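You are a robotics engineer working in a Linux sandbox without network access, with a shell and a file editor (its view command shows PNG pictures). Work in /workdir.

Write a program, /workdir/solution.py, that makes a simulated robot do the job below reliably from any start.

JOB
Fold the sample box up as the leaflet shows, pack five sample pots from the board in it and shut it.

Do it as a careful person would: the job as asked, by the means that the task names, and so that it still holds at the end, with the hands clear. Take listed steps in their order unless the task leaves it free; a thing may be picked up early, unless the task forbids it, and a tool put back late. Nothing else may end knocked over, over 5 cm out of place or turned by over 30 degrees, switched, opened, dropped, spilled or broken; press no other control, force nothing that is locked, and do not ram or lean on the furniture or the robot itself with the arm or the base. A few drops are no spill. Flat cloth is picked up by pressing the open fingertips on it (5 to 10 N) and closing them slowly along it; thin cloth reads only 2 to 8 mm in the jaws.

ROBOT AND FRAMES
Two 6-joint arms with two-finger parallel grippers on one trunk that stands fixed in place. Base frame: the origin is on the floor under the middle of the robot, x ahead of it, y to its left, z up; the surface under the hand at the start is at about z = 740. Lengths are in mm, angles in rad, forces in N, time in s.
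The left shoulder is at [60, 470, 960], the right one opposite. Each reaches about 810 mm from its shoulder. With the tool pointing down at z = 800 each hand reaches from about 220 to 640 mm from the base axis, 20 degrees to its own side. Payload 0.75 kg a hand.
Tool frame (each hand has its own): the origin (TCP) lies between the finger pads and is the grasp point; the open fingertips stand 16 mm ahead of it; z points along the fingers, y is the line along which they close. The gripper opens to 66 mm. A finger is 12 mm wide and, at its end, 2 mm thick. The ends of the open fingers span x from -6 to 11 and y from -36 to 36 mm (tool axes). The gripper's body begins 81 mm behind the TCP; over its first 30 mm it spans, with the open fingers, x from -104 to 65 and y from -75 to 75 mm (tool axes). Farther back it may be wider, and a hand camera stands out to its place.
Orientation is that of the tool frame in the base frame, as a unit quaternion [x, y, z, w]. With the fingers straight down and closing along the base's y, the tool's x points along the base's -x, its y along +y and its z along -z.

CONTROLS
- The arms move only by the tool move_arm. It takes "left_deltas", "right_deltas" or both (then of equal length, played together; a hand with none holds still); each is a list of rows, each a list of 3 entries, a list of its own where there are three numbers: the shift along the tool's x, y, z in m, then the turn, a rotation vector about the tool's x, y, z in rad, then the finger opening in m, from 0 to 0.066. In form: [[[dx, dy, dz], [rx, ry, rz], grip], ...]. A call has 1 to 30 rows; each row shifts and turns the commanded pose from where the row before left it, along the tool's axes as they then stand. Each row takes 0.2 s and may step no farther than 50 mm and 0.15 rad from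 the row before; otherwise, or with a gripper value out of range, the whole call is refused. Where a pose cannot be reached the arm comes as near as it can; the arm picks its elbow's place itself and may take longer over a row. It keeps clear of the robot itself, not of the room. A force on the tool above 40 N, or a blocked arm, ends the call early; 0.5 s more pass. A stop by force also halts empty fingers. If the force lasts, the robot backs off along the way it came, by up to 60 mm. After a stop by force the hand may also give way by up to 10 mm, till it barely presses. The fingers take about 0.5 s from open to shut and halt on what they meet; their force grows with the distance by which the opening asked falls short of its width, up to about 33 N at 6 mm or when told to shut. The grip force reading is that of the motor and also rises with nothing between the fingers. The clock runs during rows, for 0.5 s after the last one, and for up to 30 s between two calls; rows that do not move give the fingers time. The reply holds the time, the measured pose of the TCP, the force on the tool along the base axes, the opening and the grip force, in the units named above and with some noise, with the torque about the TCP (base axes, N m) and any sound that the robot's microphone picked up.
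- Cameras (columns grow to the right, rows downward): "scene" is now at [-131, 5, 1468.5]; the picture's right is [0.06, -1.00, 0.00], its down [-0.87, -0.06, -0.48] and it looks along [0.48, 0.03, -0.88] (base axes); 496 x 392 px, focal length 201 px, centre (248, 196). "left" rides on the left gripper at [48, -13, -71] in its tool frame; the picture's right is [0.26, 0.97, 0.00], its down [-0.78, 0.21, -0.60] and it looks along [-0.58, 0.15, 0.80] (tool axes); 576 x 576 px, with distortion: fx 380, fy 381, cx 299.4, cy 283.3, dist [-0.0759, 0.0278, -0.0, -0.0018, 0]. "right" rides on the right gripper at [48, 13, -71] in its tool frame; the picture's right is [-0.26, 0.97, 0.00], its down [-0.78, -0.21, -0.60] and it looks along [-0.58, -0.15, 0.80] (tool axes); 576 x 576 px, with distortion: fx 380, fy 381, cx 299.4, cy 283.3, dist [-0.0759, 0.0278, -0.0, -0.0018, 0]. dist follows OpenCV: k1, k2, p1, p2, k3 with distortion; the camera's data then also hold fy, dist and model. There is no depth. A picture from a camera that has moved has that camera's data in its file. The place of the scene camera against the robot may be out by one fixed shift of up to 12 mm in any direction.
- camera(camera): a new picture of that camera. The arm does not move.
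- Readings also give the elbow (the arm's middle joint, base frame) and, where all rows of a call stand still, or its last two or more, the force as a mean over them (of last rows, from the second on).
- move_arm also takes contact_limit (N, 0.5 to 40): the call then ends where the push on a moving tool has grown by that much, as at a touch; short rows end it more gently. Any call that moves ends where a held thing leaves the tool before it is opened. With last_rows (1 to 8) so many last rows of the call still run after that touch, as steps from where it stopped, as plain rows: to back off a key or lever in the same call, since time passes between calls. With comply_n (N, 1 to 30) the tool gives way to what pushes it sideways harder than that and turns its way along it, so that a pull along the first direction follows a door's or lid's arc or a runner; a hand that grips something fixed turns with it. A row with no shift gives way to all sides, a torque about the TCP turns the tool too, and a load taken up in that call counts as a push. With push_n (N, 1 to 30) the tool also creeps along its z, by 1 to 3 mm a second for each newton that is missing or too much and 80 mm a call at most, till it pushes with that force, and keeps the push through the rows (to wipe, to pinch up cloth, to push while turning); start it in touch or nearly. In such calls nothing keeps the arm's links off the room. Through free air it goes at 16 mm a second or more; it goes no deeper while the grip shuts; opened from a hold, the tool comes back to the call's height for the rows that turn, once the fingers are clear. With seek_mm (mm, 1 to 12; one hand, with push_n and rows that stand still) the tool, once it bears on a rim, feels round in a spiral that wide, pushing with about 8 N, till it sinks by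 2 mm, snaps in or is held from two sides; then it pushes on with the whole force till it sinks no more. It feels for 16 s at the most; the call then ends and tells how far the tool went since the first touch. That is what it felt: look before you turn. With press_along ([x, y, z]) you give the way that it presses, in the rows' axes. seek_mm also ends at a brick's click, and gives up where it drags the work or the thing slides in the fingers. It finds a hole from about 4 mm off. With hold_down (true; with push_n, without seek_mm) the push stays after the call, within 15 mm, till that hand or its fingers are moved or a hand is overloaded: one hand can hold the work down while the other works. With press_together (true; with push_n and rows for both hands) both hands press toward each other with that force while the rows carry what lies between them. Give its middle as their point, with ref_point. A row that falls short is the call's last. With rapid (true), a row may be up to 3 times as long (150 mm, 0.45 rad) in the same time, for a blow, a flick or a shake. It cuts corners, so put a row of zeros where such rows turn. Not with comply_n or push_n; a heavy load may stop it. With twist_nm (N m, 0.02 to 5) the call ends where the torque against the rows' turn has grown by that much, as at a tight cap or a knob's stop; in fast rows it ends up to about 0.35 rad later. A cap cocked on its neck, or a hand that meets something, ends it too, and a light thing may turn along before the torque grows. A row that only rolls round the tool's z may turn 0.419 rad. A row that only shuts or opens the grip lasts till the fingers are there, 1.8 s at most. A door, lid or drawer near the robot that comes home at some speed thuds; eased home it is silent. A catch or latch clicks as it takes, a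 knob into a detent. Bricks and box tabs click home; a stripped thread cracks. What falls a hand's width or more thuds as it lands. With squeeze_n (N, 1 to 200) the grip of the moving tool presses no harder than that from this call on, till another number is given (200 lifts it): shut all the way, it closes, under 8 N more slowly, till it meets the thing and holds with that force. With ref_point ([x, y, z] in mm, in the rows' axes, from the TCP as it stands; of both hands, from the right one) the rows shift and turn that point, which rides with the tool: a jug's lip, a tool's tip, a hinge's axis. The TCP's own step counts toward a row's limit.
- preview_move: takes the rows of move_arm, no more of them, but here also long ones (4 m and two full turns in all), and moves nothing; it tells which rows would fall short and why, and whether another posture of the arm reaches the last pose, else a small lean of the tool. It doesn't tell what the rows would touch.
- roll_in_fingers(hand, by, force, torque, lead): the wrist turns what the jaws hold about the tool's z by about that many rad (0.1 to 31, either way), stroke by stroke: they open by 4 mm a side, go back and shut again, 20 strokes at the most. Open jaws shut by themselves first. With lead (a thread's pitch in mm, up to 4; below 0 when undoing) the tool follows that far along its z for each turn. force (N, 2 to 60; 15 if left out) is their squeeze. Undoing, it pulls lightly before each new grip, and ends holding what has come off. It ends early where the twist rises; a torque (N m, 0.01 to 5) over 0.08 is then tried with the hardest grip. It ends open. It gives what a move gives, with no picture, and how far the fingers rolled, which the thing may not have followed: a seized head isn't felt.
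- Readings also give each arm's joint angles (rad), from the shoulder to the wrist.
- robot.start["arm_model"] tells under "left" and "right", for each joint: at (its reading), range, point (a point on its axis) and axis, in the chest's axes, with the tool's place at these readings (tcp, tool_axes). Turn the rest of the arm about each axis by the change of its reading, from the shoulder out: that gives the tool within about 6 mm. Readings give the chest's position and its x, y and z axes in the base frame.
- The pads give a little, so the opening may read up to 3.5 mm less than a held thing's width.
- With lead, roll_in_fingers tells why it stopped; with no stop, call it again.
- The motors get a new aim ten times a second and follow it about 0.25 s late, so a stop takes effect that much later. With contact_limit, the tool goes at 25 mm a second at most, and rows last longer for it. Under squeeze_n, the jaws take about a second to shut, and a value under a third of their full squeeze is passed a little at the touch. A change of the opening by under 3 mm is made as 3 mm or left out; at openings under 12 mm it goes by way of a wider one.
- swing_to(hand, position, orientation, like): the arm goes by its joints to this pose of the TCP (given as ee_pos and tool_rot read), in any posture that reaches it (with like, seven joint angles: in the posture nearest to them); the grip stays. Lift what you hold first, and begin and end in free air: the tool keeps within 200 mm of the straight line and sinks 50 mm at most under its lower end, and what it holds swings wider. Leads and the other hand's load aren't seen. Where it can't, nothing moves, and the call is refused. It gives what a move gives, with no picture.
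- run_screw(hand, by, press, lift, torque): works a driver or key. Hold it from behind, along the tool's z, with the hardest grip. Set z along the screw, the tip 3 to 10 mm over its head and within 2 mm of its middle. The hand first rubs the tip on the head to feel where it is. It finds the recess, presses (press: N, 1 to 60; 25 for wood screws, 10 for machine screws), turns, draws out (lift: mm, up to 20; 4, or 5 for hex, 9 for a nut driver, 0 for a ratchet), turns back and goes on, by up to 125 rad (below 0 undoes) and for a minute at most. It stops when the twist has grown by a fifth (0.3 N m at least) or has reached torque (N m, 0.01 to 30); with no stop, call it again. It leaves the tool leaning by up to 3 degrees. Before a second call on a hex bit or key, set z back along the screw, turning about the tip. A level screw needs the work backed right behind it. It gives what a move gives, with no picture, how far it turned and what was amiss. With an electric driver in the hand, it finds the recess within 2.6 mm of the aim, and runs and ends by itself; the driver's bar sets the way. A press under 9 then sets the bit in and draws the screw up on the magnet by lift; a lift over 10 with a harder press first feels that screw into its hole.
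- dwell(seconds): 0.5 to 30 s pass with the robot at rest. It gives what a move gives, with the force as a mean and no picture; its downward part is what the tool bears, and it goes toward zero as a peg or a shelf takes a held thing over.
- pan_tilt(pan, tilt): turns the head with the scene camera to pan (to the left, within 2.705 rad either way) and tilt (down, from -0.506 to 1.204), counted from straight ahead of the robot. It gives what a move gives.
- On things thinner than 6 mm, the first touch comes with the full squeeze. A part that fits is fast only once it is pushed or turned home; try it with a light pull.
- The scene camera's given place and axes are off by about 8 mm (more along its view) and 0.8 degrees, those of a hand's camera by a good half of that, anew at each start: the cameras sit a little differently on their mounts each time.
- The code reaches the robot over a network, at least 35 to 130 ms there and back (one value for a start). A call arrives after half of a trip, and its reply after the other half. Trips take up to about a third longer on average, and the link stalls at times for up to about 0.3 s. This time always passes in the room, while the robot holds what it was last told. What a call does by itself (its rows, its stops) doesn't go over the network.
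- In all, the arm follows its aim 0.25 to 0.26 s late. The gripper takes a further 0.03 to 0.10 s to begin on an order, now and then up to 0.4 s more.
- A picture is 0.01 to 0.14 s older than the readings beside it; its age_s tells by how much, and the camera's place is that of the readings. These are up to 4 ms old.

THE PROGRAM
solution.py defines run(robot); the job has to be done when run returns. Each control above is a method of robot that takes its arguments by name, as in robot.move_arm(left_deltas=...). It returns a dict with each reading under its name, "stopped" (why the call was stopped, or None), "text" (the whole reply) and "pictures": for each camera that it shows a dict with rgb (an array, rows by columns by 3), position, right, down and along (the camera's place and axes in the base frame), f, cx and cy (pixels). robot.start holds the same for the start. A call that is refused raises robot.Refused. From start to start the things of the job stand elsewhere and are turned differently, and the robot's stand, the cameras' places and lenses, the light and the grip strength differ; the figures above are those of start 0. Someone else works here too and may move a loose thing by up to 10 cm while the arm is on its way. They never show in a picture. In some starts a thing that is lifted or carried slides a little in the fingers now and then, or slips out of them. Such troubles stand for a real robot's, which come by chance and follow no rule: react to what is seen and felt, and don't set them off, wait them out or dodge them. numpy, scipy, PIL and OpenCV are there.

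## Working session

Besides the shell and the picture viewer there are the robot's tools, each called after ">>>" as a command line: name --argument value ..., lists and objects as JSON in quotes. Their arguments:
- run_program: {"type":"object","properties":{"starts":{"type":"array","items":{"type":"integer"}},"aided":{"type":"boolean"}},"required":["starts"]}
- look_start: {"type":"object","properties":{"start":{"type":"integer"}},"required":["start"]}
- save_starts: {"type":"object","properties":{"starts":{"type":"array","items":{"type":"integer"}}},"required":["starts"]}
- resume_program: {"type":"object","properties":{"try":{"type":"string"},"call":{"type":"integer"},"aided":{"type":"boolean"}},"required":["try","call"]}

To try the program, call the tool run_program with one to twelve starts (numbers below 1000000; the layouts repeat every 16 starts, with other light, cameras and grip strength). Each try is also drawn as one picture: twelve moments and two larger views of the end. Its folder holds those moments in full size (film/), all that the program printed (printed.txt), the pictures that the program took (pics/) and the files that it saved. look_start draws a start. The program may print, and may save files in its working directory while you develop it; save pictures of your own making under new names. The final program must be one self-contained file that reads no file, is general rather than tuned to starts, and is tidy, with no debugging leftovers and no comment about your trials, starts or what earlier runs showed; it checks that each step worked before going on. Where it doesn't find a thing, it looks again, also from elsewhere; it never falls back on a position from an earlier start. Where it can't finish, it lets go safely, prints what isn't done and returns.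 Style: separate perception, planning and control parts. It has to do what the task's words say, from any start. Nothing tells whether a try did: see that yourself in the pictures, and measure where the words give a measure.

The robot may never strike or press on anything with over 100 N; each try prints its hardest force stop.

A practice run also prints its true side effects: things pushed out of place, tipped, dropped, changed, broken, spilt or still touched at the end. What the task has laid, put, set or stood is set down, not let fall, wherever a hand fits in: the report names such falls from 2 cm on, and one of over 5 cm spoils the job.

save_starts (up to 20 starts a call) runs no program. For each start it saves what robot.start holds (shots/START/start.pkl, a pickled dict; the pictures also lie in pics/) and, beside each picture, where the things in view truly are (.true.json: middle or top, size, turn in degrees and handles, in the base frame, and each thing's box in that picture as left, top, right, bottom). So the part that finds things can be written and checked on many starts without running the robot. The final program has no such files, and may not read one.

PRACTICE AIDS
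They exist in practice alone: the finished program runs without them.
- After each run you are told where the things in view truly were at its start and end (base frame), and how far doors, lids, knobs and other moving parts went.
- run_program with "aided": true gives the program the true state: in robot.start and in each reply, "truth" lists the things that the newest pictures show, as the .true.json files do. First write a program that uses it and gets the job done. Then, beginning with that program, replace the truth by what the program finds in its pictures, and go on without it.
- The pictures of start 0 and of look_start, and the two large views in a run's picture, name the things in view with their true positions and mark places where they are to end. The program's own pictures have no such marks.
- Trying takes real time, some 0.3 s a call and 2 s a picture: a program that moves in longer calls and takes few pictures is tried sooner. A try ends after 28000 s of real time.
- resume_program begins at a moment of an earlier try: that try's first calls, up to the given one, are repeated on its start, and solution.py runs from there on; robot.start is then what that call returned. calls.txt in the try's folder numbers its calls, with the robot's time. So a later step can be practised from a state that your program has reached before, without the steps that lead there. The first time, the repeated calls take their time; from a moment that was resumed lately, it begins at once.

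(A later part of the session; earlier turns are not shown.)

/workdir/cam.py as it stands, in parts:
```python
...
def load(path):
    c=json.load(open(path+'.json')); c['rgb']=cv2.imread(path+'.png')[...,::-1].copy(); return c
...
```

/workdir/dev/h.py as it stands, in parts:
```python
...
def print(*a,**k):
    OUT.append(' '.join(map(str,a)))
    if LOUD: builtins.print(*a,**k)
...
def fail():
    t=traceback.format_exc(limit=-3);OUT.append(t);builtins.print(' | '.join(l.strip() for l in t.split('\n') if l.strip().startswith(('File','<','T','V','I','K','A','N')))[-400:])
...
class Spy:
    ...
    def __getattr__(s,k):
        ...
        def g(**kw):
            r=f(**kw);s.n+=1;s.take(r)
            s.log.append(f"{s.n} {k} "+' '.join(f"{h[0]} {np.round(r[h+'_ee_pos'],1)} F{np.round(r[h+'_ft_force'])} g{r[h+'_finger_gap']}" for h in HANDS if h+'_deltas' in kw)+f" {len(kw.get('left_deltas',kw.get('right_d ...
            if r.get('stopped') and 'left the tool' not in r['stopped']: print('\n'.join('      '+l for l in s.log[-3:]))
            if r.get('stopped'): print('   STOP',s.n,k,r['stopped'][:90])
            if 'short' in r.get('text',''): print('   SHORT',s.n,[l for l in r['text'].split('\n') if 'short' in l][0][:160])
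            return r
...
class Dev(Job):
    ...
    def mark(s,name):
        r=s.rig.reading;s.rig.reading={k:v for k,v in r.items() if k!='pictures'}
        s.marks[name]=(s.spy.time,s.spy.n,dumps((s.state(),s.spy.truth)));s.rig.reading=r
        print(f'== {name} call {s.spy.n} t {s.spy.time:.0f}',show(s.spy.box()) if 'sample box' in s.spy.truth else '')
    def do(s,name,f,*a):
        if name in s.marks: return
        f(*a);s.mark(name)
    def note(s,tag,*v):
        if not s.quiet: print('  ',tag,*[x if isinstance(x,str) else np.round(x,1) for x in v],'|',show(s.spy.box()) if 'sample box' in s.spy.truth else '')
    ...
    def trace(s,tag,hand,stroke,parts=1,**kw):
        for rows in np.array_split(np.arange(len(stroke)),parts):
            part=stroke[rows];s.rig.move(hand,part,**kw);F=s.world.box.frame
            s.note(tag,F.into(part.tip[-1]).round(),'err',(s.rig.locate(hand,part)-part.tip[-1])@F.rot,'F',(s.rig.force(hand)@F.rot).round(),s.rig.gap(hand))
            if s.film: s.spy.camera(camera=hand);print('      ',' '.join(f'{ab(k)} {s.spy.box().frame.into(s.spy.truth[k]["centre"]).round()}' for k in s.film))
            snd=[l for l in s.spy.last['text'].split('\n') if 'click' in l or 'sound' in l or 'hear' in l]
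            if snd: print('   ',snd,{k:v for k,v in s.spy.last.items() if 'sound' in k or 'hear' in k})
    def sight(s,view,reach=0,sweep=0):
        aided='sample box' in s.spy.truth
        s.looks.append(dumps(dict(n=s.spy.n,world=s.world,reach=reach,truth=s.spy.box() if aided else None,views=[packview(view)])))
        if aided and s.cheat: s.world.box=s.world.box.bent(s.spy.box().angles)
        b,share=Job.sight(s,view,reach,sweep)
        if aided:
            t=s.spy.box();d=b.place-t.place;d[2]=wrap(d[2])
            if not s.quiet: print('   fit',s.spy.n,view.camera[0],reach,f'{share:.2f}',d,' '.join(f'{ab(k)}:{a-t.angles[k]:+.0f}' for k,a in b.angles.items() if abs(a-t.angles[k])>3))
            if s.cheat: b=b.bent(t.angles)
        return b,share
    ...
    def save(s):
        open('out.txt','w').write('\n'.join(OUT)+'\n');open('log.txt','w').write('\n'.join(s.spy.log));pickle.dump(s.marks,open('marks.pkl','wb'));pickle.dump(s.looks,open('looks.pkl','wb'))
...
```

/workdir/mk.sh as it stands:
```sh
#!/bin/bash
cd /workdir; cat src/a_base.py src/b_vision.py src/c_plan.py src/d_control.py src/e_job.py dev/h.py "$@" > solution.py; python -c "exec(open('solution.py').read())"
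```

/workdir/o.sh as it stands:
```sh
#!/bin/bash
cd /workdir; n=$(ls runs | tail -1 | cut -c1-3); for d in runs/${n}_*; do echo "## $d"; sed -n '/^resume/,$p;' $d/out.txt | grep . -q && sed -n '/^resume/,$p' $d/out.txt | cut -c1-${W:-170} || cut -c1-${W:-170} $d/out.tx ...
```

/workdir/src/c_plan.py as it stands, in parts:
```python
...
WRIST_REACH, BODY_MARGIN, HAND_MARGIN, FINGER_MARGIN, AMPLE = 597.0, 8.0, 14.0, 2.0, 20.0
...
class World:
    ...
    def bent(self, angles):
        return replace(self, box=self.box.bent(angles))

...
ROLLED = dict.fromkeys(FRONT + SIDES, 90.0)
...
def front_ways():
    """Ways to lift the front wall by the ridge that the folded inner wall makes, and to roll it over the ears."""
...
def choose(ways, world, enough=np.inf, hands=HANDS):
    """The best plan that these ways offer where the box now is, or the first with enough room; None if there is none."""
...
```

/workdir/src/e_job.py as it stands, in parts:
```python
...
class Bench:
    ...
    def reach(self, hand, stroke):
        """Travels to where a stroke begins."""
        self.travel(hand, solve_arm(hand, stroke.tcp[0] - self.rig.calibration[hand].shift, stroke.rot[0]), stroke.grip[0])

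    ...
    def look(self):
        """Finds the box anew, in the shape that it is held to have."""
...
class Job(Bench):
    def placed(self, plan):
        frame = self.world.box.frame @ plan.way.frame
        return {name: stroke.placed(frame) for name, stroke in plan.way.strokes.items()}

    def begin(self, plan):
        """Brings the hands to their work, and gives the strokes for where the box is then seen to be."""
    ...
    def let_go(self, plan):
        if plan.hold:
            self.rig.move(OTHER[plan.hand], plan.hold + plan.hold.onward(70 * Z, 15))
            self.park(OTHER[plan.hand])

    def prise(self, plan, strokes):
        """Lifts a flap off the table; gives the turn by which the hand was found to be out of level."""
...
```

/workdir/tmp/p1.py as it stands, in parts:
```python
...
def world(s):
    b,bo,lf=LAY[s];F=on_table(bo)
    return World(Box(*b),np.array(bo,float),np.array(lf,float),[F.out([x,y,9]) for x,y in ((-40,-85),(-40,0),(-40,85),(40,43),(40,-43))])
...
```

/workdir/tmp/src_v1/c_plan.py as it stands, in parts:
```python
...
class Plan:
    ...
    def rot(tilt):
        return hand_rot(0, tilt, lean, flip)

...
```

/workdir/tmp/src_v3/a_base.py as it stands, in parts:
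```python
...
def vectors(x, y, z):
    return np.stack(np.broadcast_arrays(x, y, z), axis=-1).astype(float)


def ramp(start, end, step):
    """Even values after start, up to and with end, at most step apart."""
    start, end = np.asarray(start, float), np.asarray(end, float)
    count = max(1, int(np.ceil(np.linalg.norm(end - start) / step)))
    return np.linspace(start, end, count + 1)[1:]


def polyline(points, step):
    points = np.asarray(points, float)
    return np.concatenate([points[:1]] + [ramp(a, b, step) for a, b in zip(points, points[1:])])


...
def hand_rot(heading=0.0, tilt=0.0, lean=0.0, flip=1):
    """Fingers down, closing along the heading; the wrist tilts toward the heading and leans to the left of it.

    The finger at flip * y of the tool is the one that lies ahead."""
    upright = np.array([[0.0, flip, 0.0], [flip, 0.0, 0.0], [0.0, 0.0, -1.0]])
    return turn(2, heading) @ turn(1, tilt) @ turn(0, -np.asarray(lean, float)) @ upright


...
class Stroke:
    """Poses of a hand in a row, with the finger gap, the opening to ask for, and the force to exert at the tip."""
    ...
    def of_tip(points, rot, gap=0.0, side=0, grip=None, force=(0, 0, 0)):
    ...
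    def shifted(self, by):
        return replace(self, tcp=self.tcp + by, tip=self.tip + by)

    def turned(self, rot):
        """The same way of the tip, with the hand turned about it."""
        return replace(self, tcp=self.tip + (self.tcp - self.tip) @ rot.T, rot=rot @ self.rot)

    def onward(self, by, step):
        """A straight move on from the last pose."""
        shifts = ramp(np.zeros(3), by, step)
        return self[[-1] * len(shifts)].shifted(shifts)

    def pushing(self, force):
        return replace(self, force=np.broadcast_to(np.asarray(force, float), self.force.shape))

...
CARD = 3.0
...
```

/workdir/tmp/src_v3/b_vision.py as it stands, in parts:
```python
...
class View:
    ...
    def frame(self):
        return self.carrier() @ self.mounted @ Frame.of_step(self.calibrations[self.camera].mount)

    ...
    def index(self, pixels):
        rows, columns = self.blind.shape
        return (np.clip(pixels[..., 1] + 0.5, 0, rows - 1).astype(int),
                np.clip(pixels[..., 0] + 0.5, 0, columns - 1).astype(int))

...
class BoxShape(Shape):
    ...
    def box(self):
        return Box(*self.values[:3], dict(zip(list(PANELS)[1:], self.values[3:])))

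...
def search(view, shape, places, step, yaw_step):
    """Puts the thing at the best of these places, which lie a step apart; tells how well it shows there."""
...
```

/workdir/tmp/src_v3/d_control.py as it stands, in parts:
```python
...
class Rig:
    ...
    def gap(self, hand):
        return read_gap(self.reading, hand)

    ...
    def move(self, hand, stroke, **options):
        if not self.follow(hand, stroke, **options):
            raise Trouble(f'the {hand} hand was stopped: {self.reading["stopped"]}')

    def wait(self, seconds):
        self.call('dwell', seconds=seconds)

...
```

>>> resume_program --try "062_start7" --call 266 --aided true

```text
start 7: the program ran to its end; ended at 781 s after 41 calls; force stops 0; side effects: none; picture: runs/063_start7/film.png
truly, at the start (base frame, mm): sample box middle [404.0, 277.0, 741.0], turned -96.0 degrees; sample pot middle [378.0, 3.0, 761.0], turned -148.0 degrees; sample box inside top [405.0, 277.0, 743.0], turned -96.0 degrees; sample pot middle [453.0, -127.0, 761.0], turned -97.0 degrees; sample pot middle [453.0, -37.0, 761.0], turned -114.0 degrees; sample pot middle [528.0, -77.0, 761.0], turned -80.0 degrees; sample pot middle [378.0, -87.0, 761.0], turned -131.0 degrees; sample box front wall middle [305.0, 288.0, 741.0], turned to -0.0 degrees (shut 90.0, open 0.0); sample box wall top middle [278.0, 291.0, 741.0], turned to -0.0 degrees (shut 90.0, open 0.0); sample box right side middle [389.0, 151.0, 741.0], turned to 0.0 degrees (shut 90.0, open 0.0); sample box inner wall middle [251.0, 294.0, 741.0], turned to -0.0 degrees (shut 90.0, open 0.0); sample box right front ear middle [290.0, 163.0, 741.0], turned to -0.0 degrees (shut 90.0, open 0.0); sample box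 back wall middle [502.0, 266.0, 741.0], turned to -0.0 degrees (shut 90.0, open 0.0); sample box left side middle [418.0, 402.0, 741.0], turned to 0.0 degrees (shut 90.0, open 0.0); sample box left front ear middle [318.0, 413.0, 741.0], turned to -0.0 degrees (shut 90.0, open 0.0); sample box right back ear middle [487.0, 140.0, 741.0], turned to 0.0 degrees (shut 90.0, open 0.0)
truly, at the end (base frame, mm): sample box middle [473.0, 349.0, 742.0], turned -165.0 degrees; sample pot middle [378.0, 3.0, 761.0], turned -148.0 degrees; sample box inside top [474.0, 347.0, 743.0], turned -165.0 degrees; sample pot middle [453.0, -127.0, 761.0], turned -97.0 degrees; sample pot middle [453.0, -37.0, 761.0], turned -114.0 degrees; sample pot middle [528.0, -77.0, 761.0], turned -80.0 degrees; sample pot middle [378.0, -87.0, 761.0], turned -131.0 degrees; sample box inner wall middle [453.0, 427.0, 797.0], turned to 35.9 degrees (shut 90.0, open 0.0); sample box wall top middle [447.0, 449.0, 783.0], turned to 64.0 degrees (shut 90.0, open 0.0); sample box front wall middle [451.0, 435.0, 761.0], turned to 51.0 degrees (shut 90.0, open 0.0); sample box left side middle [573.0, 375.0, 766.0], turned to 85.9 degrees (shut 90.0, open 0.0); sample box right side middle [373.0, 322.0, 766.0], turned to 85.2 degrees (shut 90.0, open 0.0); sample box left back ear middle [565.0, 298.0, 768.0], turned to 86.5 degrees (shut 90.0, open 0.0); sample box right back ear middle [418.0, 258.0, 768.0], turned to 82.9 degrees (shut 90.0, open 0.0); sample box back wall middle [498.0, 253.0, 742.0], turned to -0.1 degrees (shut 90.0, open 0.0); work light head middle [301.0, -700.0, 1293.0], turned to 35.0 degrees (shut -45.0, open 45.0)
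truly, parts that move: sample box front wall turns from 90 (shut) to 0 (open) degrees: -0 at the start, -0.2 to 88.8 on the way, 51 at the end; sample box wall top turns from 90 (shut) to 0 (open) degrees: -0 at the start, -0 to 109 on the way, 64 at the end; sample box right side turns from 90 (shut) to 0 (open) degrees: 0 at the start, 0 to 90 on the way, 85.2 at the end; sample box inner wall turns from 90 (shut) to 0 (open) degrees: -0 at the start, -1.2 to 64.8 on the way, 35.9 at the end; sample box right front ear turns from 90 (shut) to 0 (open) degrees: -0 at the start, -0 to 89.9 on the way, 85.2 at the end; sample box back wall turns from 90 (shut) to 0 (open) degrees: -0 at the start, -0.1 to -0 on the way, -0.1 at the end; sample box left side turns from 90 (shut) to 0 (open) degrees: 0 at the start, 0 to 90 on the way, 85.9 at the end; sample box left front ear turns from 90 (shut) to 0 (open) degrees: -0 at the start, -0 to 89.5 on the way, 84.7 at the end
```

```bash
cd /workdir; X="plan" ./o.sh
```

```text
## runs/063_start7
resume before front wall 692.3 692.3
   fit 269 l 0 0.58 [-6.6  7.1  0.3] WT:+3 IW:+4 LFE:+5
   seat -2.0 | 472,350,-165 RS:85 RFE:84 RBE:83 WT:63 IW:27 LS:86 LFE:84 LBE:87
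   rock 51.2 48.0 41.7 | 472,350,-165 FW:40 WT:88
   rock 45.4 44.5 37.7 | 472,350,-165 FW:59 WT:70
   stand [  0. -80.  42.] err [-1.  -6.4  3.1] F [ 5. -8.  8.] 65.9 | 475,350,-166 RFE:87 FW:73 WT:64 LFE:87
   rear [  0. -76.  45.] err [ 0.6 -0.3  0.4] F [-2. -3.  2.] 65.9 | 475,350,-166 FW:81 WT:62 LS:84
   roll [  0. -76.  45.] err [ 1.4  1.4 -0.5] F [-2. -3.  2.] 55.0 | 475,350,-166 RFE:89 FW:84 LFE:89
   roll [  0. -76.  45.] err [ 1.2  1.5 -0.8] F [-2. -1.  2.] 40.0 | 475,350,-166 
   roll [  0. -76.  45.] err [ 3.3  0.4 -1.1] F [-0. -2. -3.] 32.6 | 475,350,-166 WT:67
   roll [  0. -76.  44.] err [ 2.4 -0.2 -2.1] F [ 3. -0.  5.] 29.8 | 475,350,-166 RS:88 WT:77 IW:38 LS:88
   roll [  0. -76.  38.] err [ 2.3 -0.5 -2.3] F [ 3. -1.  4.] 29.8 | 475,350,-166 RS:90 FW:88 WT:92 IW:43 LS:90
   roll [  0. -76.  30.] err [ 2.8  2.2 -1.4] F [3. 1. 6.] 24.3 | 475,350,-166 WT:98 IW:53
   roll [  0. -76.  22.] err [1.5 3.3 2.6] F [ 4. -0. 16.] 20.5 | 475,350,-166 IW:61
   roll [  0. -76.  17.] err [1.1 7.2 6.7] F [ 6.  2. 29.] 19.5 | 475,350,-166 IW:63
   squeeze [  0. -76.  16.] err [1.  7.7 7.8] F [ 5.  1. 25.] 19.5 | 475,350,-166 WT:96
   waited | 475,350,-166 IW:65
   fit 307 l 54 0.79 [-4.2  6.3  0.1] IW:+8
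== front wall call 307 t 781 473,349,-165 RS:85 RFE:85 FW:51 WT:64 IW:36 LS:86 LFE:85
```

```bash
cd /workdir; cat > dev/x4.py <<'E'
def run(robot):
    j=Dev(robot);j.cheat=True;rig=j.rig;e=j.extra
    def first():
        plan=choose(front_ways(),j.world,AMPLE-5);strokes=j.begin(plan);bias=j.prise(plan,strokes)
        rig.move(plan.hand,strokes['stand'].turned(bias));rig.wait(6);rig.move(plan.hand,strokes['rear'].turned(bias))
        e.update(plan=plan,bias=bias,strokes=strokes)
    try:
        j.do('rear',first)
        plan,bias,strokes=e['plan'],e['bias'],e['strokes'];hand=plan.hand
        F=j.world.box.frame@plan.way.frame;r=plan.way.strokes['squeeze'].rot[0];flip=int(np.sign(r[0,1]))
        def at(z,gap,grip,f=0,tilt=2,fx=0): return Stroke.of_tip(vectors(-CARD/2,0,z),hand_rot(0,tilt,0,flip),gap,-flip,grip,vectors(fx,0,np.negative(f))).placed(F).turned(bias)
        g,t,z,f,fx=polyline([(66,-30,45,0,3),(35,-30,45,0,3),(35,-3,44,4,3),(35,2,34,4,3),(31,2,27,2,3),(24,2,26,0,3),(10,2,28,-2,3)],4).T
        j.trace('roll',hand,at(z,g,g,f,t,fx),10,squeeze_n=200)
        j.trace('sq',hand,at([28]*5,10,0,0,2,3))
        rig.wait(2);j.note('w',rig.gap(hand))
        j.trace('push',hand,at([28,27,26,25,24,23],10,0,[3,6,9,12,15,15],2,3),3)
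        rig.wait(2);j.note('w',rig.gap(hand))
        rig.move(hand,at([24]*3,10,0,[10,5,0]))
        rig.move(hand,strokes['leave'].turned(bias).shifted(8*Z));rig.wait(1);j.note('left')
        j.let_go(plan);j.world=j.world.bent(ROLLED);j.look();j.mark('front wall')
    except Exception: fail()
    finally: j.save()
E
./mk.sh dev/x4.py
```

```text
(no output)
```

>>> resume_program --try "062_start7" --call 266 --aided true

```text
start 7: the program ran to its end; ended at 792 s after 53 calls; force stops 0; side effects: none; picture: runs/064_start7/film.png
truly, at the start (base frame, mm): sample box middle [404.0, 277.0, 741.0], turned -96.0 degrees; sample pot middle [378.0, 3.0, 761.0], turned -148.0 degrees; sample box inside top [405.0, 277.0, 743.0], turned -96.0 degrees; sample pot middle [453.0, -127.0, 761.0], turned -97.0 degrees; sample pot middle [453.0, -37.0, 761.0], turned -114.0 degrees; sample pot middle [528.0, -77.0, 761.0], turned -80.0 degrees; sample pot middle [378.0, -87.0, 761.0], turned -131.0 degrees; sample box front wall middle [305.0, 288.0, 741.0], turned to -0.0 degrees (shut 90.0, open 0.0); sample box wall top middle [278.0, 291.0, 741.0], turned to -0.0 degrees (shut 90.0, open 0.0); sample box right side middle [389.0, 151.0, 741.0], turned to 0.0 degrees (shut 90.0, open 0.0); sample box inner wall middle [251.0, 294.0, 741.0], turned to -0.0 degrees (shut 90.0, open 0.0); sample box right front ear middle [290.0, 163.0, 741.0], turned to -0.0 degrees (shut 90.0, open 0.0); sample box back wall middle [502.0, 266.0, 741.0], turned to -0.0 degrees (shut 90.0, open 0.0); sample box left side middle [418.0, 402.0, 741.0], turned to 0.0 degrees (shut 90.0, open 0.0); sample box left front ear middle [318.0, 413.0, 741.0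], turned to -0.0 degrees (shut 90.0, open 0.0); sample box right back ear middle [487.0, 140.0, 741.0], turned to 0.0 degrees (shut 90.0, open 0.0)
truly, at the end (base frame, mm): sample box middle [477.0, 347.0, 742.0], turned -166.0 degrees; sample pot middle [378.0, 3.0, 761.0], turned -148.0 degrees; sample box inside top [477.0, 346.0, 743.0], turned -166.0 degrees; sample pot middle [453.0, -127.0, 761.0], turned -97.0 degrees; sample pot middle [453.0, -37.0, 761.0], turned -114.0 degrees; sample pot middle [528.0, -77.0, 761.0], turned -80.0 degrees; sample pot middle [378.0, -87.0, 761.0], turned -131.0 degrees; sample box inner wall middle [458.0, 425.0, 797.0], turned to 36.9 degrees (shut 90.0, open 0.0); work light switch middle [300.0, -673.0, 1104.0], turned to -10.0 degrees (shut -10.0, open 10.0); sample box wall top middle [453.0, 447.0, 783.0], turned to 64.0 degrees (shut 90.0, open 0.0); sample box front wall middle [456.0, 434.0, 761.0], turned to 51.8 degrees (shut 90.0, open 0.0); sample box left side middle [577.0, 372.0, 766.0], turned to 85.9 degrees (shut 90.0, open 0.0); sample box right side middle [376.0, 323.0, 766.0], turned to 85.2 degrees (shut 90.0, open 0.0); sample box left back ear middle [568.0, 295.0, 768.0], turned to 86.5 degrees (shut 90.0, open 0.0); sample box right back ear middle [420.0, 257.0, 768.0], turned to 82.9 degrees (shut 90.0, open 0.0); sample box back wall middle [500.0, 251.0, 742.0], turned to -0.0 degrees (shut 90.0, open 0.0)
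truly, parts that move: sample box front wall turns from 90 (shut) to 0 (open) degrees: -0 at the start, -0 to 90.5 on the way, 51.8 at the end; sample box wall top turns from 90 (shut) to 0 (open) degrees: -0 at the start, -0 to 98.1 on the way, 64 at the end; sample box right side turns from 90 (shut) to 0 (open) degrees: 0 at the start, 0 to 90.2 on the way, 85.2 at the end; sample box inner wall turns from 90 (shut) to 0 (open) degrees: -0 at the start, -0 to 65.6 on the way, 36.9 at the end; sample box right front ear turns from 90 (shut) to 0 (open) degrees: -0 at the start, -0 to 93.2 on the way, 85.2 at the end; sample box back wall turns from 90 (shut) to 0 (open) degrees: -0 at the start, -0 to -0 on the way, -0 at the end; sample box left side turns from 90 (shut) to 0 (open) degrees: 0 at the start, 0 to 90.2 on the way, 85.9 at the end; sample box left front ear turns from 90 (shut) to 0 (open) degrees: -0 at the start, -0 to 93.2 on the way, 84.7 at the end
```

```bash
cd /workdir; X="plan" W=260 ./o.sh
```

```text
## runs/064_start7
resume before front wall 692.3 692.3
   fit 269 l 0 0.64 [-6.5  6.1  0.2] IW:+7 LFE:+4
   seat -2.0 | 472,350,-165 RS:85 RFE:84 RBE:83 WT:63 IW:27 LS:86 LFE:84 LBE:87
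   rock 53.8 47.7 41.7 | 472,350,-165 FW:40 WT:88
   rock 45.8 44.2 37.7 | 472,350,-165 FW:60 WT:70
== rear call 291 t 751 475,350,-165 RFE:89 FW:84 WT:61 LS:84 LFE:89
   roll [  0. -76.  45.] err [ 2.   0.8 -1.5] F [-2. -3.  1.] 58.6 | 475,350,-165 FW:86
   roll [  0. -76.  45.] err [ 1.6  1.  -0.9] F [-1. -2.  1.] 47.0 | 475,350,-165 
   roll [  0. -76.  45.] err [ 1.9  1.7 -0.1] F [-3. -2.  2.] 35.2 | 475,350,-166 
   roll [  0. -76.  45.] err [ 3.5  0.3 -0.8] F [ 1. -2. -3.] 35.2 | 475,350,-166 RFE:91 WT:68 IW:28 LFE:91
   roll [  0. -76.  44.] err [ 2.2  1.7 -2.2] F [ 4. -2.  4.] 34.9 | 475,350,-166 RS:87 RFE:93 FW:89 WT:75 IW:32 LS:87 LFE:93
   roll [  0. -76.  37.] err [ 2.5  1.1 -2.1] F [ 2. -2.  3.] 35.2 | 475,350,-166 RS:89 RFE:91 WT:90 IW:34 LS:89 LFE:91
   roll [  0. -76.  29.] err [ 1.4  2.5 -0.3] F [ 0. -2.  5.] 32.6 | 476,350,-166 WT:96 IW:39
   STOP 299 move_arm stopped in row 3 (left hand): the held thing left the tool; the commanded pose is now the 
   roll [  0. -76.  26.] err [0.9 3.  1.4] F [ 2. -1.  0.] 23.7 | 476,350,-166 FW:90 WT:98 IW:50
   roll [  0. -76.  27.] err [-2.2  6.3  4.7] F [-4.  2. -2.] 18.6 | 478,349,-166 IW:59
   roll [  0. -76.  28.] err [-3.2  9.6  6.8] F [-5.  3. -4.] 17.3 | 479,349,-166 FW:89 IW:62
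   sq [  0. -76.  28.] err [-3.   9.8  7.8] F [-5.  2. -1.] 17.0 | 479,349,-166 WT:96
   w 16.6 | 479,349,-166 
   push [  0. -76.  27.] err [-3.   9.8  8.6] F [-1. -0.  4.] 16.6 | 479,349,-166 IW:64
   push [  0. -76.  25.] err [-1.6  7.4  3.2] F [-1.  0. 11.] 17.0 | 478,349,-166 
   push [  0. -76.  23.] err [-1.7  7.4  5. ] F [ 3. -1. 22.] 17.0 | 478,349,-166 
   w 17.0 | 478,349,-166 
   left | 478,349,-166 RS:85 RFE:85 FW:52 WT:64 IW:37 LFE:85
   fit 319 l 54 0.86 [-5.1  6.4  0.3] WT:-4
== front wall call 319 t 792 477,347,-166 LS:86
```

```bash
cd /workdir; python - <<'E'
import json,glob
f=sorted(glob.glob('shots/7/*scene*.true.json')+glob.glob('shots/7/pics/*scene*.true.json'))[0]
d=json.load(open(f));d=d if isinstance(d,list) else d.get('things',d)
for t in d:
    if 'box' in t['name'] and any(k in t['name'] for k in('inner','wall top','front wall','inside')) or t['name']=='sample box': print(t)
E
sed -n 1,40p geo_truth.py | cut -c1-200; grep -n "29[5-9] \|30[0-9] " runs/064_start7/log.txt
```

```text
{'name': 'sample box', 'centre': [404.0, 277.0, 741.0], 'size': [203.0, 148.0, 3.0], 'yaw': -96.0, 'tilt': 0, 'foot_top_z': [740.0, 743.0], 'box': [151, 182, 204, 211]}
{'name': 'sample box inside', 'top': [405.0, 277.0, 743.0], 'size': [176.0, 111.0], 'yaw': -96.0}
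{'name': 'sample box front wall', 'centre': [305.0, 288.0, 741.0], 'moves': 'turns', 'axis': [0.11, 0.99, 0.0], 'pivot': [330.0, 285.0, 741.0], 'now': -0.0, 'shut_open': [90.0, 0.0], 'box': [147, 209, 198, 221]}
{'name': 'sample box wall top', 'centre': [278.0, 291.0, 741.0], 'moves': 'turns', 'axis': [0.11, 0.99, 0.0], 'pivot': [281.0, 291.0, 741.0], 'now': -0.0, 'shut_open': [90.0, 0.0], 'box': [147, 219, 195, 222]}
{'name': 'sample box inner wall', 'centre': [251.0, 294.0, 741.0], 'handles': [[234.0, 296.0, 741.0]], 'moves': 'turns', 'axis': [0.11, 0.99, 0.0], 'pivot': [274.0, 291.0, 741.0], 'now': -0.0, 'shut_open': [90.0, 0.0], 'box': [144, 221, 195, 233]}
import json,numpy as np,collections
acc=collections.defaultdict(list)
for s in range(16):
    T={};pots=[]
    for c in ['scene','left','right']:
        for t in json.load(open(f'shots/{s}/pics/000_{c}.true.json'))['things']:
            T[t['name']]=t
            if t['name']=='sample pot' and t['centre'] not in pots: pots.append(t['centre'])
    b=T['sample box'];c=np.array(b['centre'][:2]);a=np.radians(b['yaw'])
    R=np.array([[np.cos(a),-np.sin(a)],[np.sin(a),np.cos(a)]])
    for n,t in T.items():
        if 'pivot' in t:
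            acc[n].append(np.r_[(np.array(t['pivot'][:2])-c)@R,(np.array(t['centre'][:2])-c)@R,np.array(t['axis'][:2])@R,((np.array(t['handles'][0][:2])-c)@R if 'handles' in t else [0,0])])
    if 'board' in T:
        B=T['board'];a=np.radians(B['yaw']);R=np.array([[np.cos(a),-np.sin(a)],[np.sin(a),np.cos(a)]])
        cs=np.array([[80,120],[80,-120],[-80,-120],[-80,120]])@R.T+B['centre'][:2]
        print(s,cs[np.argsort(-cs[:,1])[:2]].round().tolist(),((np.array(pots)[:,:2]-B['centre'][:2])@R).round().tolist())
    else: print(s,pots)
for n,v in acc.items(): print(n,len(v),np.mean(v,0).round(1))
29:295 move_arm l [453.5 412.  803.4] F[-1.  1. -3.] g35.2 3
30:296 move_arm l [455.9 406.7 799. ] F[-4.  1.  4.] g34.9 3
31:297 move_arm l [455.9 404.7 790. ] F[-3.  1.  3.] g35.2 3
32:298 move_arm l [456.8 404.4 783.3] F[-1.  2.  5.] g32.6 3
33:299 move_arm l [456.3 408.3 781.6] F[-3. -1.  3.] g23.7 3
34:300 move_arm r [414.5 104.8 755.8] F[ 4.  8. 13.] g0.0 1
35:301 move_arm l [456.4 408.1 781.7] F[-2.  1.  0.] g23.7 1
36:302 move_arm l [459.1 409.1 786.3] F[ 5. -1. -2.] g18.6 2
37:303 move_arm l [460.  409.6 789.6] F[ 5. -2. -4.] g17.3 2
38:304 move_arm l [459.8 409.4 790.7] F[ 5. -1. -1.] g17.0 5
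39:305 dwell  0
40:306 move_arm l [459.7 409.4 790.5] F[1. 0. 4.] g16.6 2
41:307 move_arm l [458.  411.4 782.9] F[ 1. -0. 11.] g17.0 2
42:308 move_arm l [458.1 411.4 782.7] F[-4.  0. 22.] g17.0 2
43:309 dwell  0
```

```bash
cd /workdir; python - <<'E'
s=open('dev/x4.py').read()
a=s.index("        j.trace('roll'");b=s.index("    except Exception")
s=s[:a]+"""        j.film=('inner wall','wall top','front wall')
        j.trace('roll',hand,at(z,g,g,f,t,fx),2,squeeze_n=200)
        j.trace('sq',hand,at([28]*5,10,0,0,2,3))
        print(j.spy.truth['inner wall'],j.spy.truth['sample box']);print(j.spy.last['text'][:1500])
        j.mark('blocked')
"""+s[b:]
open('dev/x4.py','w').write(s)
E
./mk.sh dev/x4.py
```

```text
(no output)
```

>>> resume_program --try "064_start7" --call 291 --aided true

```text
start 7: the program ran to its end; ended at 759 s after 6 calls; force stops 0; side effects: sample box front is still touched; sample box inner is still touched; sample box right dust is still touched; picture: runs/065_start7/film.png
truly, at the start (base frame, mm): sample box middle [404.0, 277.0, 741.0], turned -96.0 degrees; sample pot middle [378.0, 3.0, 761.0], turned -148.0 degrees; sample box inside top [405.0, 277.0, 743.0], turned -96.0 degrees; sample pot middle [453.0, -127.0, 761.0], turned -97.0 degrees; sample pot middle [453.0, -37.0, 761.0], turned -114.0 degrees; sample pot middle [528.0, -77.0, 761.0], turned -80.0 degrees; sample pot middle [378.0, -87.0, 761.0], turned -131.0 degrees; sample box front wall middle [305.0, 288.0, 741.0], turned to -0.0 degrees (shut 90.0, open 0.0); sample box wall top middle [278.0, 291.0, 741.0], turned to -0.0 degrees (shut 90.0, open 0.0); sample box right side middle [389.0, 151.0, 741.0], turned to 0.0 degrees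 (shut 90.0, open 0.0); sample box inner wall middle [251.0, 294.0, 741.0], turned to -0.0 degrees (shut 90.0, open 0.0); sample box right front ear middle [290.0, 163.0, 741.0], turned to -0.0 degrees (shut 90.0, open 0.0); sample box back wall middle [502.0, 266.0, 741.0], turned to -0.0 degrees (shut 90.0, open 0.0); sample box left side middle [418.0, 402.0, 741.0], turned to 0.0 degrees (shut 90.0, open 0.0); sample box left front ear middle [318.0, 413.0, 741.0], turned to -0.0 degrees (shut 90.0, open 0.0); sample box right back ear middle [487.0, 140.0, 741.0], turned to 0.0 degrees (shut 90.0, open 0.0)
truly, at the end (base frame, mm): sample box middle [475.0, 350.0, 743.0], turned -166.0 degrees; sample pot middle [378.0, 3.0, 761.0], turned -148.0 degrees; sample box inside top [476.0, 348.0, 745.0], turned -166.0 degrees; sample pot middle [528.0, -77.0, 761.0], turned -80.0 degrees; sample pot middle [378.0, -87.0, 761.0], turned -131.0 degrees; sample box wall top middle [458.0, 418.0, 794.0], turned to 96.3 degrees (shut 90.0, open 0.0); sample box inner wall middle [461.0, 407.0, 771.0], turned to 63.0 degrees (shut 90.0, open 0.0); sample box front wall middle [457.0, 422.0, 770.0], turned to 88.7 degrees (shut 90.0, open 0.0); sample box right lid wing middle [412.0, 132.0, 741.0], turned to 0.0 degrees (shut 90.0, open 0.0); sample box right side middle [377.0, 324.0, 768.0], turned to 90.2 degrees (shut 90.0, open 0.0); sample box lid middle [523.0, 164.0, 742.0], turned to -0.0 degrees (shut 90.0, open 0.0); sample box left side middle [574.0, 375.0, 768.0], turned to 90.2 degrees (shut 90.0, open 0.0); sample box lid flap middle [545.0, 77.0, 742.0], turned to 0.1 degrees (shut 90.0, open 0.0); sample box back wall middle [500.0, 254.0, 742.0],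 turned to 1.3 degrees (shut 90.0, open 0.0); board middle [434.0, -72.0, 744.0], turned -118.0 degrees; sample box left lid wing middle [636.0, 189.0, 742.0], turned to 0.3 degrees (shut 90.0, open 0.0)
truly, parts that move: sample box front wall turns from 90 (shut) to 0 (open) degrees: -0 at the start, -0 to 88.7 on the way, 88.7 at the end; sample box wall top turns from 90 (shut) to 0 (open) degrees: -0 at the start, -0 to 96.7 on the way, 96.3 at the end; sample box right side turns from 90 (shut) to 0 (open) degrees: 0 at the start, 0 to 90.2 on the way, 90.2 at the end; sample box inner wall turns from 90 (shut) to 0 (open) degrees: -0 at the start, -0 to 63 on the way, 63 at the end; sample box right front ear turns from 90 (shut) to 0 (open) degrees: -0 at the start, -0 to 94.2 on the way, 94.2 at the end; sample box back wall turns from 90 (shut) to 0 (open) degrees: -0 at the start, -0 to 1.3 on the way, 1.3 at the end; sample box left side turns from 90 (shut) to 0 (open) degrees: 0 at the start, 0 to 90.2 on the way, 90.2 at the end; sample box left front ear turns from 90 (shut) to 0 (open) degrees: -0 at the start, -0 to 94.1 on the way, 89.5 at the end
```

```bash
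cd /workdir; X="plan" W=460 ./o.sh; ls runs/065_start7/pics | tail
```

```text
## runs/065_start7
resume rear 750.8 750.8
   roll [  0. -76.  44.] err [ 1.9  1.4 -0.3] F [ 4. -2.  3.] 35.2 | 475,350,-165 RS:86 RFE:94 RBE:83 FW:89 WT:69 IW:31 LS:86 LFE:94 LBE:87
       IW [ -1. -45.  50.] WT [ -1. -72.  52.] FW [ -0. -74.  26.]
   roll [  0. -76.  28.] err [0.9 7.  1.9] F [-5.  3. -1.] 17.6 | 475,350,-166 RS:90 WT:97 IW:62 LS:90 LFE:90
       IW [ -0. -59.  31.] WT [  0. -70.  53.] FW [  0. -74.  30.]
   sq [  0. -76.  28.] err [1.1 6.9 1.9] F [-6.  2. -0.] 17.6 | 475,350,-166 
       IW [ -0. -59.  31.] WT [  0. -70.  54.] FW [  0. -74.  30.]
{'name': 'sample box inner wall', 'centre': [461.0, 407.0, 771.0], 'handles': [[462.0, 401.0, 755.0]], 'moves': 'turns', 'axis': [0.97, 0.25, 0.0], 'pivot': [459.0, 415.0, 793.0], 'now': 63.0, 'shut_open': [90.0, 0.0]} {'name': 'sample box', 'centre': [475.0, 350.0, 743.0], 'size': [203.0, 148.0, 3.0], 'yaw': -166.0, 'tilt': 1, 'foot_top_z': [740.0, 747.0]}
taken
== blocked call 297 t 759 475,350,-166 
341_left.json
341_left.png
343_left.json
343_left.png
345_left.json
345_left.png
```

View /workdir/runs/065_start7/pics/345_left.png

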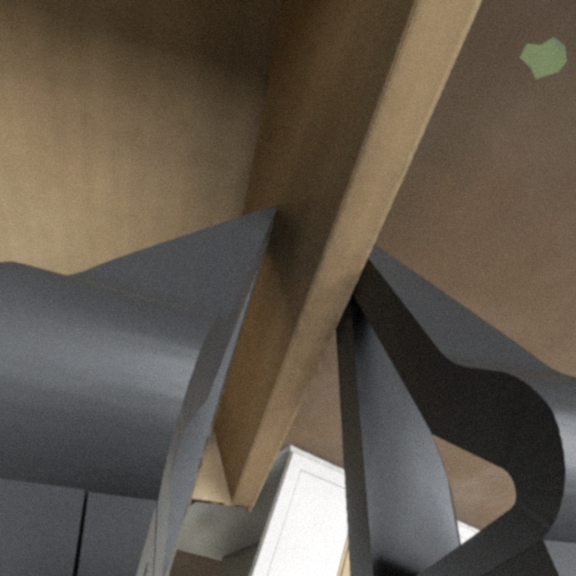

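```bash
cd /workdir; python - <<'E'
s=open('dev/x4.py').read()
a=s.index("        g,t,z,f,fx=");b=s.index("    except Exception")
s=s[:a]+"""        g,t,z,f,fx=polyline([(66,-30,45,0,3),(35,-30,45,0,3),(35,-3,44,4,3),(36,2,30,5,3),(36,2,9,3,3)],4).T
        j.trace('roll',hand,at(z,g,g,f,t,fx),3,squeeze_n=200)
        g=ramp(36,10,2)
        j.trace('close',hand,at(9,g,np.minimum(g,2*g-26).clip(0),3,np.interp(g,[10,26],[-1,2]),3),5)
        j.trace('sq',hand,at([9]*5,10,0,3,-1,3))
        rig.wait(2);j.note('w',rig.gap(hand));j.spy.camera(camera=hand)
        j.mark('squeezed')
        rig.move(hand,strokes['leave'].turned(bias).shifted(-4*Z));rig.wait(1);j.note('left')
        j.let_go(plan);j.world=j.world.bent(ROLLED);j.look();j.mark('front wall')
"""+s[b:]
open('dev/x4.py','w').write(s)
E
./mk.sh dev/x4.py
```

```text
(no output)
```

>>> resume_program --try "064_start7" --call 291 --aided true

```text
start 7: the program ran to its end; ended at 783 s after 18 calls; force stops 0; side effects: none; picture: runs/066_start7/film.png
truly, at the start (base frame, mm): sample box middle [404.0, 277.0, 741.0], turned -96.0 degrees; sample pot middle [378.0, 3.0, 761.0], turned -148.0 degrees; sample box inside top [405.0, 277.0, 743.0], turned -96.0 degrees; sample pot middle [453.0, -127.0, 761.0], turned -97.0 degrees; sample pot middle [453.0, -37.0, 761.0], turned -114.0 degrees; sample pot middle [528.0, -77.0, 761.0], turned -80.0 degrees; sample pot middle [378.0, -87.0, 761.0], turned -131.0 degrees; sample box front wall middle [305.0, 288.0, 741.0], turned to -0.0 degrees (shut 90.0, open 0.0); sample box wall top middle [278.0, 291.0, 741.0], turned to -0.0 degrees (shut 90.0, open 0.0); sample box right side middle [389.0, 151.0, 741.0], turned to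 0.0 degrees (shut 90.0, open 0.0); sample box inner wall middle [251.0, 294.0, 741.0], turned to -0.0 degrees (shut 90.0, open 0.0); sample box right front ear middle [290.0, 163.0, 741.0], turned to -0.0 degrees (shut 90.0, open 0.0); sample box back wall middle [502.0, 266.0, 741.0], turned to -0.0 degrees (shut 90.0, open 0.0); sample box left side middle [418.0, 402.0, 741.0], turned to 0.0 degrees (shut 90.0, open 0.0); sample box left front ear middle [318.0, 413.0, 741.0], turned to -0.0 degrees (shut 90.0, open 0.0); sample box right back ear middle [487.0, 140.0, 741.0], turned to 0.0 degrees (shut 90.0, open 0.0)
truly, at the end (base frame, mm): sample box middle [474.0, 350.0, 742.0], turned -165.0 degrees; sample pot middle [378.0, 3.0, 761.0], turned -148.0 degrees; sample box inside top [474.0, 348.0, 743.0], turned -165.0 degrees; sample pot middle [453.0, -127.0, 761.0], turned -97.0 degrees; sample pot middle [453.0, -37.0, 761.0], turned -114.0 degrees; sample pot middle [528.0, -77.0, 761.0], turned -80.0 degrees; sample pot middle [378.0, -87.0, 761.0], turned -131.0 degrees; sample box wall top middle [456.0, 418.0, 792.0], turned to 69.9 degrees (shut 90.0, open 0.0); sample box inner wall middle [457.0, 415.0, 769.0], turned to 108.2 degrees (shut 90.0, open 0.0); sample box front wall middle [455.0, 421.0, 766.0], turned to 89.7 degrees (shut 90.0, open 0.0); sample box left side middle [572.0, 375.0, 766.0], turned to 89.2 degrees (shut 90.0, open 0.0); sample box right side middle [375.0, 324.0, 766.0], turned to 89.0 degrees (shut 90.0, open 0.0); sample box left back ear middle [564.0, 299.0, 766.0], turned to 86.5 degrees (shut 90.0, open 0.0); sample box right back ear middle [420.0, 259.0, 766.0], turned to 82.9 degrees (shut 90.0, open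 0.0); sample box back wall middle [499.0, 254.0, 742.0], turned to -0.0 degrees (shut 90.0, open 0.0); work light head middle [301.0, -700.0, 1293.0], turned to 35.0 degrees (shut -45.0, open 45.0)
truly, parts that move: sample box front wall turns from 90 (shut) to 0 (open) degrees: -0 at the start, -0 to 89.9 on the way, 89.7 at the end; sample box wall top turns from 90 (shut) to 0 (open) degrees: -0 at the start, -0 to 97.5 on the way, 69.9 at the end; sample box right side turns from 90 (shut) to 0 (open) degrees: 0 at the start, 0 to 90.1 on the way, 89 at the end; sample box inner wall turns from 90 (shut) to 0 (open) degrees: -0 at the start, -0 to 108.6 on the way, 108.2 at the end; sample box right front ear turns from 90 (shut) to 0 (open) degrees: -0 at the start, -0 to -0 on the way, -0 at the end; sample box back wall turns from 90 (shut) to 0 (open) degrees: -0 at the start, -0 to 1.6 on the way, -0 at the end; sample box left side turns from 90 (shut) to 0 (open) degrees: 0 at the start, 0 to 90.1 on the way, 89.2 at the end; sample box left front ear turns from 90 (shut) to 0 (open) degrees: -0 at the start, -0 to -0 on the way, -0 at the end
```

```bash
cd /workdir; X="plan" W=460 ./o.sh; ls runs/066_start7/pics | tail
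```

```text
## runs/066_start7
resume rear 750.8 750.8
   roll [  0. -76.  45.] err [ 1.2  1.4 -0.5] F [-3. -1.  2.] 35.5 | 475,350,-166 RS:85 RFE:89 RBE:83 FW:86 WT:60 IW:27 LS:85 LFE:89 LBE:87
   roll [  0. -76.  37.] err [ 2.5  1.9 -2.1] F [ 3. -2.  3.] 35.2 | 475,350,-166 RS:89 FW:89 WT:89 IW:34 LS:89
   roll [  0. -76.   9.] err [-0.3  2.1  1.4] F [-1. -2.  5.] 35.8 | 475,350,-166 WT:97 IW:49
   close [  0. -76.   9.] err [ 0.2  2.2 -1.5] F [-5.  0.  2.] 30.4 | 475,350,-166 IW:56
   close [  0. -76.   9.] err [ 0.7  2.8 -1.5] F [-7.  2. -3.] 25.0 | 475,350,-165 WT:94 IW:66
   close [  0. -76.   9.] err [ 0.5 -0.3  0.4] F [-5. -4. -1.] 10.9 | 475,350,-165 WT:70 IW:107
   close [  0. -76.   9.] err [ 1.1 -0.2 -1.1] F [-7. -1. -2.] 8.6 | 475,350,-165 WT:72
   close [  0. -76.   9.] err [ 1.1  1.8 -1.3] F [-7.  0. -3.] 8.6 | 474,350,-165 
   sq [  0. -76.   9.] err [ 1.2  1.7 -1.3] F [-5.  1. -3.] 8.6 | 474,350,-165 
   w 8.6 | 474,350,-165 
== squeezed call 302 t 767 474,350,-165 
   left | 474,350,-165 WT:70
   fit 309 l 54 0.72 [-5.   5.4  0.4] 
== front wall call 309 t 783 474,350,-165 
351_left.json
351_left.png
358_left.json
358_left.png
```

```bash
cd /workdir; python - <<'E'
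s=open('dev/x4.py').read()
a=s.index("        g,t,z,f,fx=");b=s.index("    except Exception")
s=s[:a]+"""        def an(): print('      ',[j.spy.truth[k]['now'] for k in ('front wall','wall top','inner wall')],[l for l in j.spy.last['text'].split('\\n') if l.split(':')[0] not in j.spy.last and 'truth' not in l][:4])
        an()
        for tilt,fx in ((1,3),(3,3),(5,3),(3,-4),(3,-9),(0,0)):
            j.trace(f'tilt {tilt} {fx}',hand,at([9]*3,10,0,4,tilt,fx));an()
        j.mark('tilted')
        rig.move(hand,strokes['leave'].turned(bias).shifted(-4*Z));rig.wait(1);j.note('left');an()
        top=Stroke.of_tip(vectors(4,0,55),hand_rot(0,0,0,flip),0).placed(F).turned(bias)
        rig.move(hand,top.shifted(25*Z)[[0]*4]+top.shifted(10*Z))
        for f in (0,8,16,24,0):
            j.trace(f'top {f}',hand,top[[0]*3].pushing(-f*Z));an()
        rig.move(hand,top.onward(60*Z,20));an()
        j.let_go(plan);j.world=j.world.bent(ROLLED);j.look();j.mark('front wall')
"""+s[b:]
open('dev/x4.py','w').write(s)
E
./mk.sh dev/x4.py
```

```text
(no output)
```

>>> resume_program --try "066_start7" --call 302 --aided true

```text
start 7: the program ran to its end; ended at 798 s after 20 calls; force stops 0; side effects: none; picture: runs/067_start7/film.png
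truly, at the start (base frame, mm): sample box middle [404.0, 277.0, 741.0], turned -96.0 degrees; sample pot middle [378.0, 3.0, 761.0], turned -148.0 degrees; sample box inside top [405.0, 277.0, 743.0], turned -96.0 degrees; sample pot middle [453.0, -127.0, 761.0], turned -97.0 degrees; sample pot middle [453.0, -37.0, 761.0], turned -114.0 degrees; sample pot middle [528.0, -77.0, 761.0], turned -80.0 degrees; sample pot middle [378.0, -87.0, 761.0], turned -131.0 degrees; sample box front wall middle [305.0, 288.0, 741.0], turned to -0.0 degrees (shut 90.0, open 0.0); sample box wall top middle [278.0, 291.0, 741.0], turned to -0.0 degrees (shut 90.0, open 0.0); sample box right side middle [389.0, 151.0, 741.0], turned to 0.0 degrees (shut 90.0, open 0.0); sample box inner wall middle [251.0, 294.0, 741.0], turned to -0.0 degrees (shut 90.0, open 0.0); sample box right front ear middle [290.0, 163.0, 741.0], turned to -0.0 degrees (shut 90.0, open 0.0); sample box back wall middle [502.0, 266.0, 741.0], turned to -0.0 degrees (shut 90.0, open 0.0); sample box left side middle [418.0, 402.0, 741.0], turned to 0.0 degrees (shut 90.0, open 0.0); sample box left front ear middle [318.0, 413.0, 741.0], turned to -0.0 degrees (shut 90.0, open 0.0); sample box right back ear middle [487.0, 140.0, 741.0], turned to 0.0 degrees (shut 90.0, open 0.0)
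truly, at the end (base frame, mm): sample box middle [473.0, 350.0, 742.0], turned -165.0 degrees; sample pot middle [378.0, 3.0, 761.0], turned -148.0 degrees; sample box inside top [473.0, 349.0, 743.0], turned -165.0 degrees; sample pot middle [453.0, -127.0, 761.0], turned -97.0 degrees; sample pot middle [453.0, -37.0, 761.0], turned -114.0 degrees; sample pot middle [528.0, -77.0, 761.0], turned -80.0 degrees; sample pot middle [378.0, -87.0, 761.0], turned -131.0 degrees; sample box wall top middle [454.0, 419.0, 791.0], turned to 86.5 degrees (shut 90.0, open 0.0); sample box inner wall middle [455.0, 415.0, 767.0], turned to 92.6 degrees (shut 90.0, open 0.0); sample box front wall middle [454.0, 422.0, 766.0], turned to 89.4 degrees (shut 90.0, open 0.0); sample box left side middle [571.0, 377.0, 766.0], turned to 89.2 degrees (shut 90.0, open 0.0); sample box right side middle [374.0, 324.0, 766.0], turned to 89.0 degrees (shut 90.0, open 0.0); sample box left back ear middle [563.0, 300.0, 766.0], turned to 86.5 degrees (shut 90.0, open 0.0); sample box right back ear middle [420.0, 259.0, 766.0], turned to 82.9 degrees (shut 90.0, open 0.0); sample box back wall middle [498.0, 255.0, 742.0], turned to -0.0 degrees (shut 90.0, open 0.0); work light head middle [301.0, -700.0, 1293.0], turned to 35.0 degrees (shut -45.0, open 45.0)
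truly, parts that move: sample box front wall turns from 90 (shut) to 0 (open) degrees: -0 at the start, -0 to 90.5 on the way, 89.4 at the end; sample box wall top turns from 90 (shut) to 0 (open) degrees: -0 at the start, -0 to 97.5 on the way, 86.5 at the end; sample box right side turns from 90 (shut) to 0 (open) degrees: 0 at the start, 0 to 90.1 on the way, 89 at the end; sample box inner wall turns from 90 (shut) to 0 (open) degrees: -0 at the start, -0 to 108.6 on the way, 92.6 at the end; sample box right front ear turns from 90 (shut) to 0 (open) degrees: -0 at the start, -0 to -0 on the way, -0 at the end; sample box back wall turns from 90 (shut) to 0 (open) degrees: -0 at the start, -0 to 1.6 on the way, -0 at the end; sample box left side turns from 90 (shut) to 0 (open) degrees: 0 at the start, 0 to 90.1 on the way, 89.2 at the end; sample box left front ear turns from 90 (shut) to 0 (open) degrees: -0 at the start, -0 to -0 on the way, -0 at the end
```

```bash
cd /workdir; X="plan" W=300 ./o.sh; ls runs/067_start7/pics | tail
```

```text
## runs/067_start7
resume squeezed 767.4 767.4
       [89.9, 71.6, 108.5] []
   tilt 1 3 [  0. -76.   9.] err [ 1.6  1.4 -1.2] F [ 3. -3.  0.] 8.6 | 474,350,-165 RS:89 RFE:89 RBE:83 FW:90 WT:74 IW:106 LS:89 LFE:89 LBE:87
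       [89.8, 73.9, 106.4] []
   tilt 3 3 [  0. -76.   9.] err [ 1.6  1.5 -1.3] F [ 3. -4.  5.] 8.6 | 474,350,-165 WT:76 IW:104
       [90.3, 75.8, 104.5] []
   tilt 5 3 [  0. -76.   9.] err [ 1.6  1.3 -1.2] F [ 5. -2.  6.] 9.0 | 474,350,-165 WT:79 IW:102
       [90.5, 78.6, 101.8] []
   tilt 3 -4 [  0. -76.   9.] err [ 2.1  0.7 -1.6] F [-4.  7. -0.] 8.6 | 474,351,-165 
       [90.0, 78.8, 101.6] []
   tilt 3 -9 [  0. -76.   9.] err [ 2.5  0.2 -1.6] F [-2. 10. -0.] 8.6 | 473,351,-165 
       [90.0, 78.9, 101.6] []
   tilt 0 0 [  0. -76.   9.] err [ 2.8  0.8 -1.9] F [-6.  3. -4.] 8.6 | 473,351,-165 
       [89.6, 79.0, 101.4] []
== tilted call 308 t 774 473,351,-165 
   left | 473,351,-165 WT:80 IW:99
       [89.5, 80.5, 98.6] []
   top 0 [  0. -70.  55.] err [ 1.7  0.7 -1.4] F [-1.  1.  1.] 0.0 | 473,351,-165 
       [89.5, 80.5, 98.6] []
   top 8 [  0. -70.  55.] err [ 2.2  0.5 -2.2] F [-1.  1. 14.] 0.0 | 473,351,-165 
       [89.5, 80.8, 98.2] []
   top 16 [  0. -70.  55.] err [ 2.2  0.5 -2.4] F [-2.  2. 17.] 0.0 | 473,351,-165 WT:83 IW:96
       [89.5, 83.1, 96.0] []
   top 24 [  0. -70.  55.] err [ 2.1  0.6 -2.7] F [-3.  2. 22.] 0.0 | 473,351,-165 WT:86 IW:93
       [89.4, 86.1, 93.0] []
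   top 0 [  0. -70.  55.] err [ 2.3  0.4 -2.5] F [-0.  1.  3.] 0.0 | 473,351,-165 
       [89.4, 86.5, 92.6] []
       [89.4, 86.5, 92.6] []
   fit 322 l 54 0.76 [-5.   6.1  0.7] 
== front wall call 322 t 798 473,350,-165 
352_left.json
352_left.png
373_left.json
373_left.png
```

```bash
cd /workdir; python - <<'E'
s=open('dev/h.py').read()
s=s.replace("""            if 'short' in r.get""","""            snd=[l for l in r.get('text','').split('\\n') if re.search('click|sound|hear|thud|crack|microph',l)]
            if snd: print('   SOUND',s.n,snd,[k for k in r if re.search('sound|hear|mic',k)])
            if 'short' in r.get""")
a=s.index("            snd=[l for l in s.spy.last");b=s.index("    def sight(")
s=s[:a]+s[b:]
open('dev/h.py','w').write(s)
s=open('dev/x4.py').read()
a=s.index("        an()\n");b=s.index("    except Exception")
s=s[:a]+"""        rig.move(hand,strokes['leave'].turned(bias).shifted(-4*Z));j.note('left');an();print(j.spy.last['text'][:900])
        j.let_go(plan)
        top=Stroke.of_tip(vectors(4,0,54),hand_rot(90,0,0,flip),50).placed(F).turned(bias)
        j.world=j.world.bent(ROLLED)
        j.reach(hand,top.shifted(40*Z));rig.move(hand,top.shifted(10*Z))
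        for f in (0,14,24,28,31,0):
            j.trace(f'top {f}',hand,top[[0]*8].pushing(-f*Z));an()
        rig.move(hand,top.onward(60*Z,20));an()
        j.look();j.mark('front wall')
"""+s[b:]
open('dev/x4.py','w').write(s)
E
./mk.sh dev/x4.py
```

```text
(no output)
```

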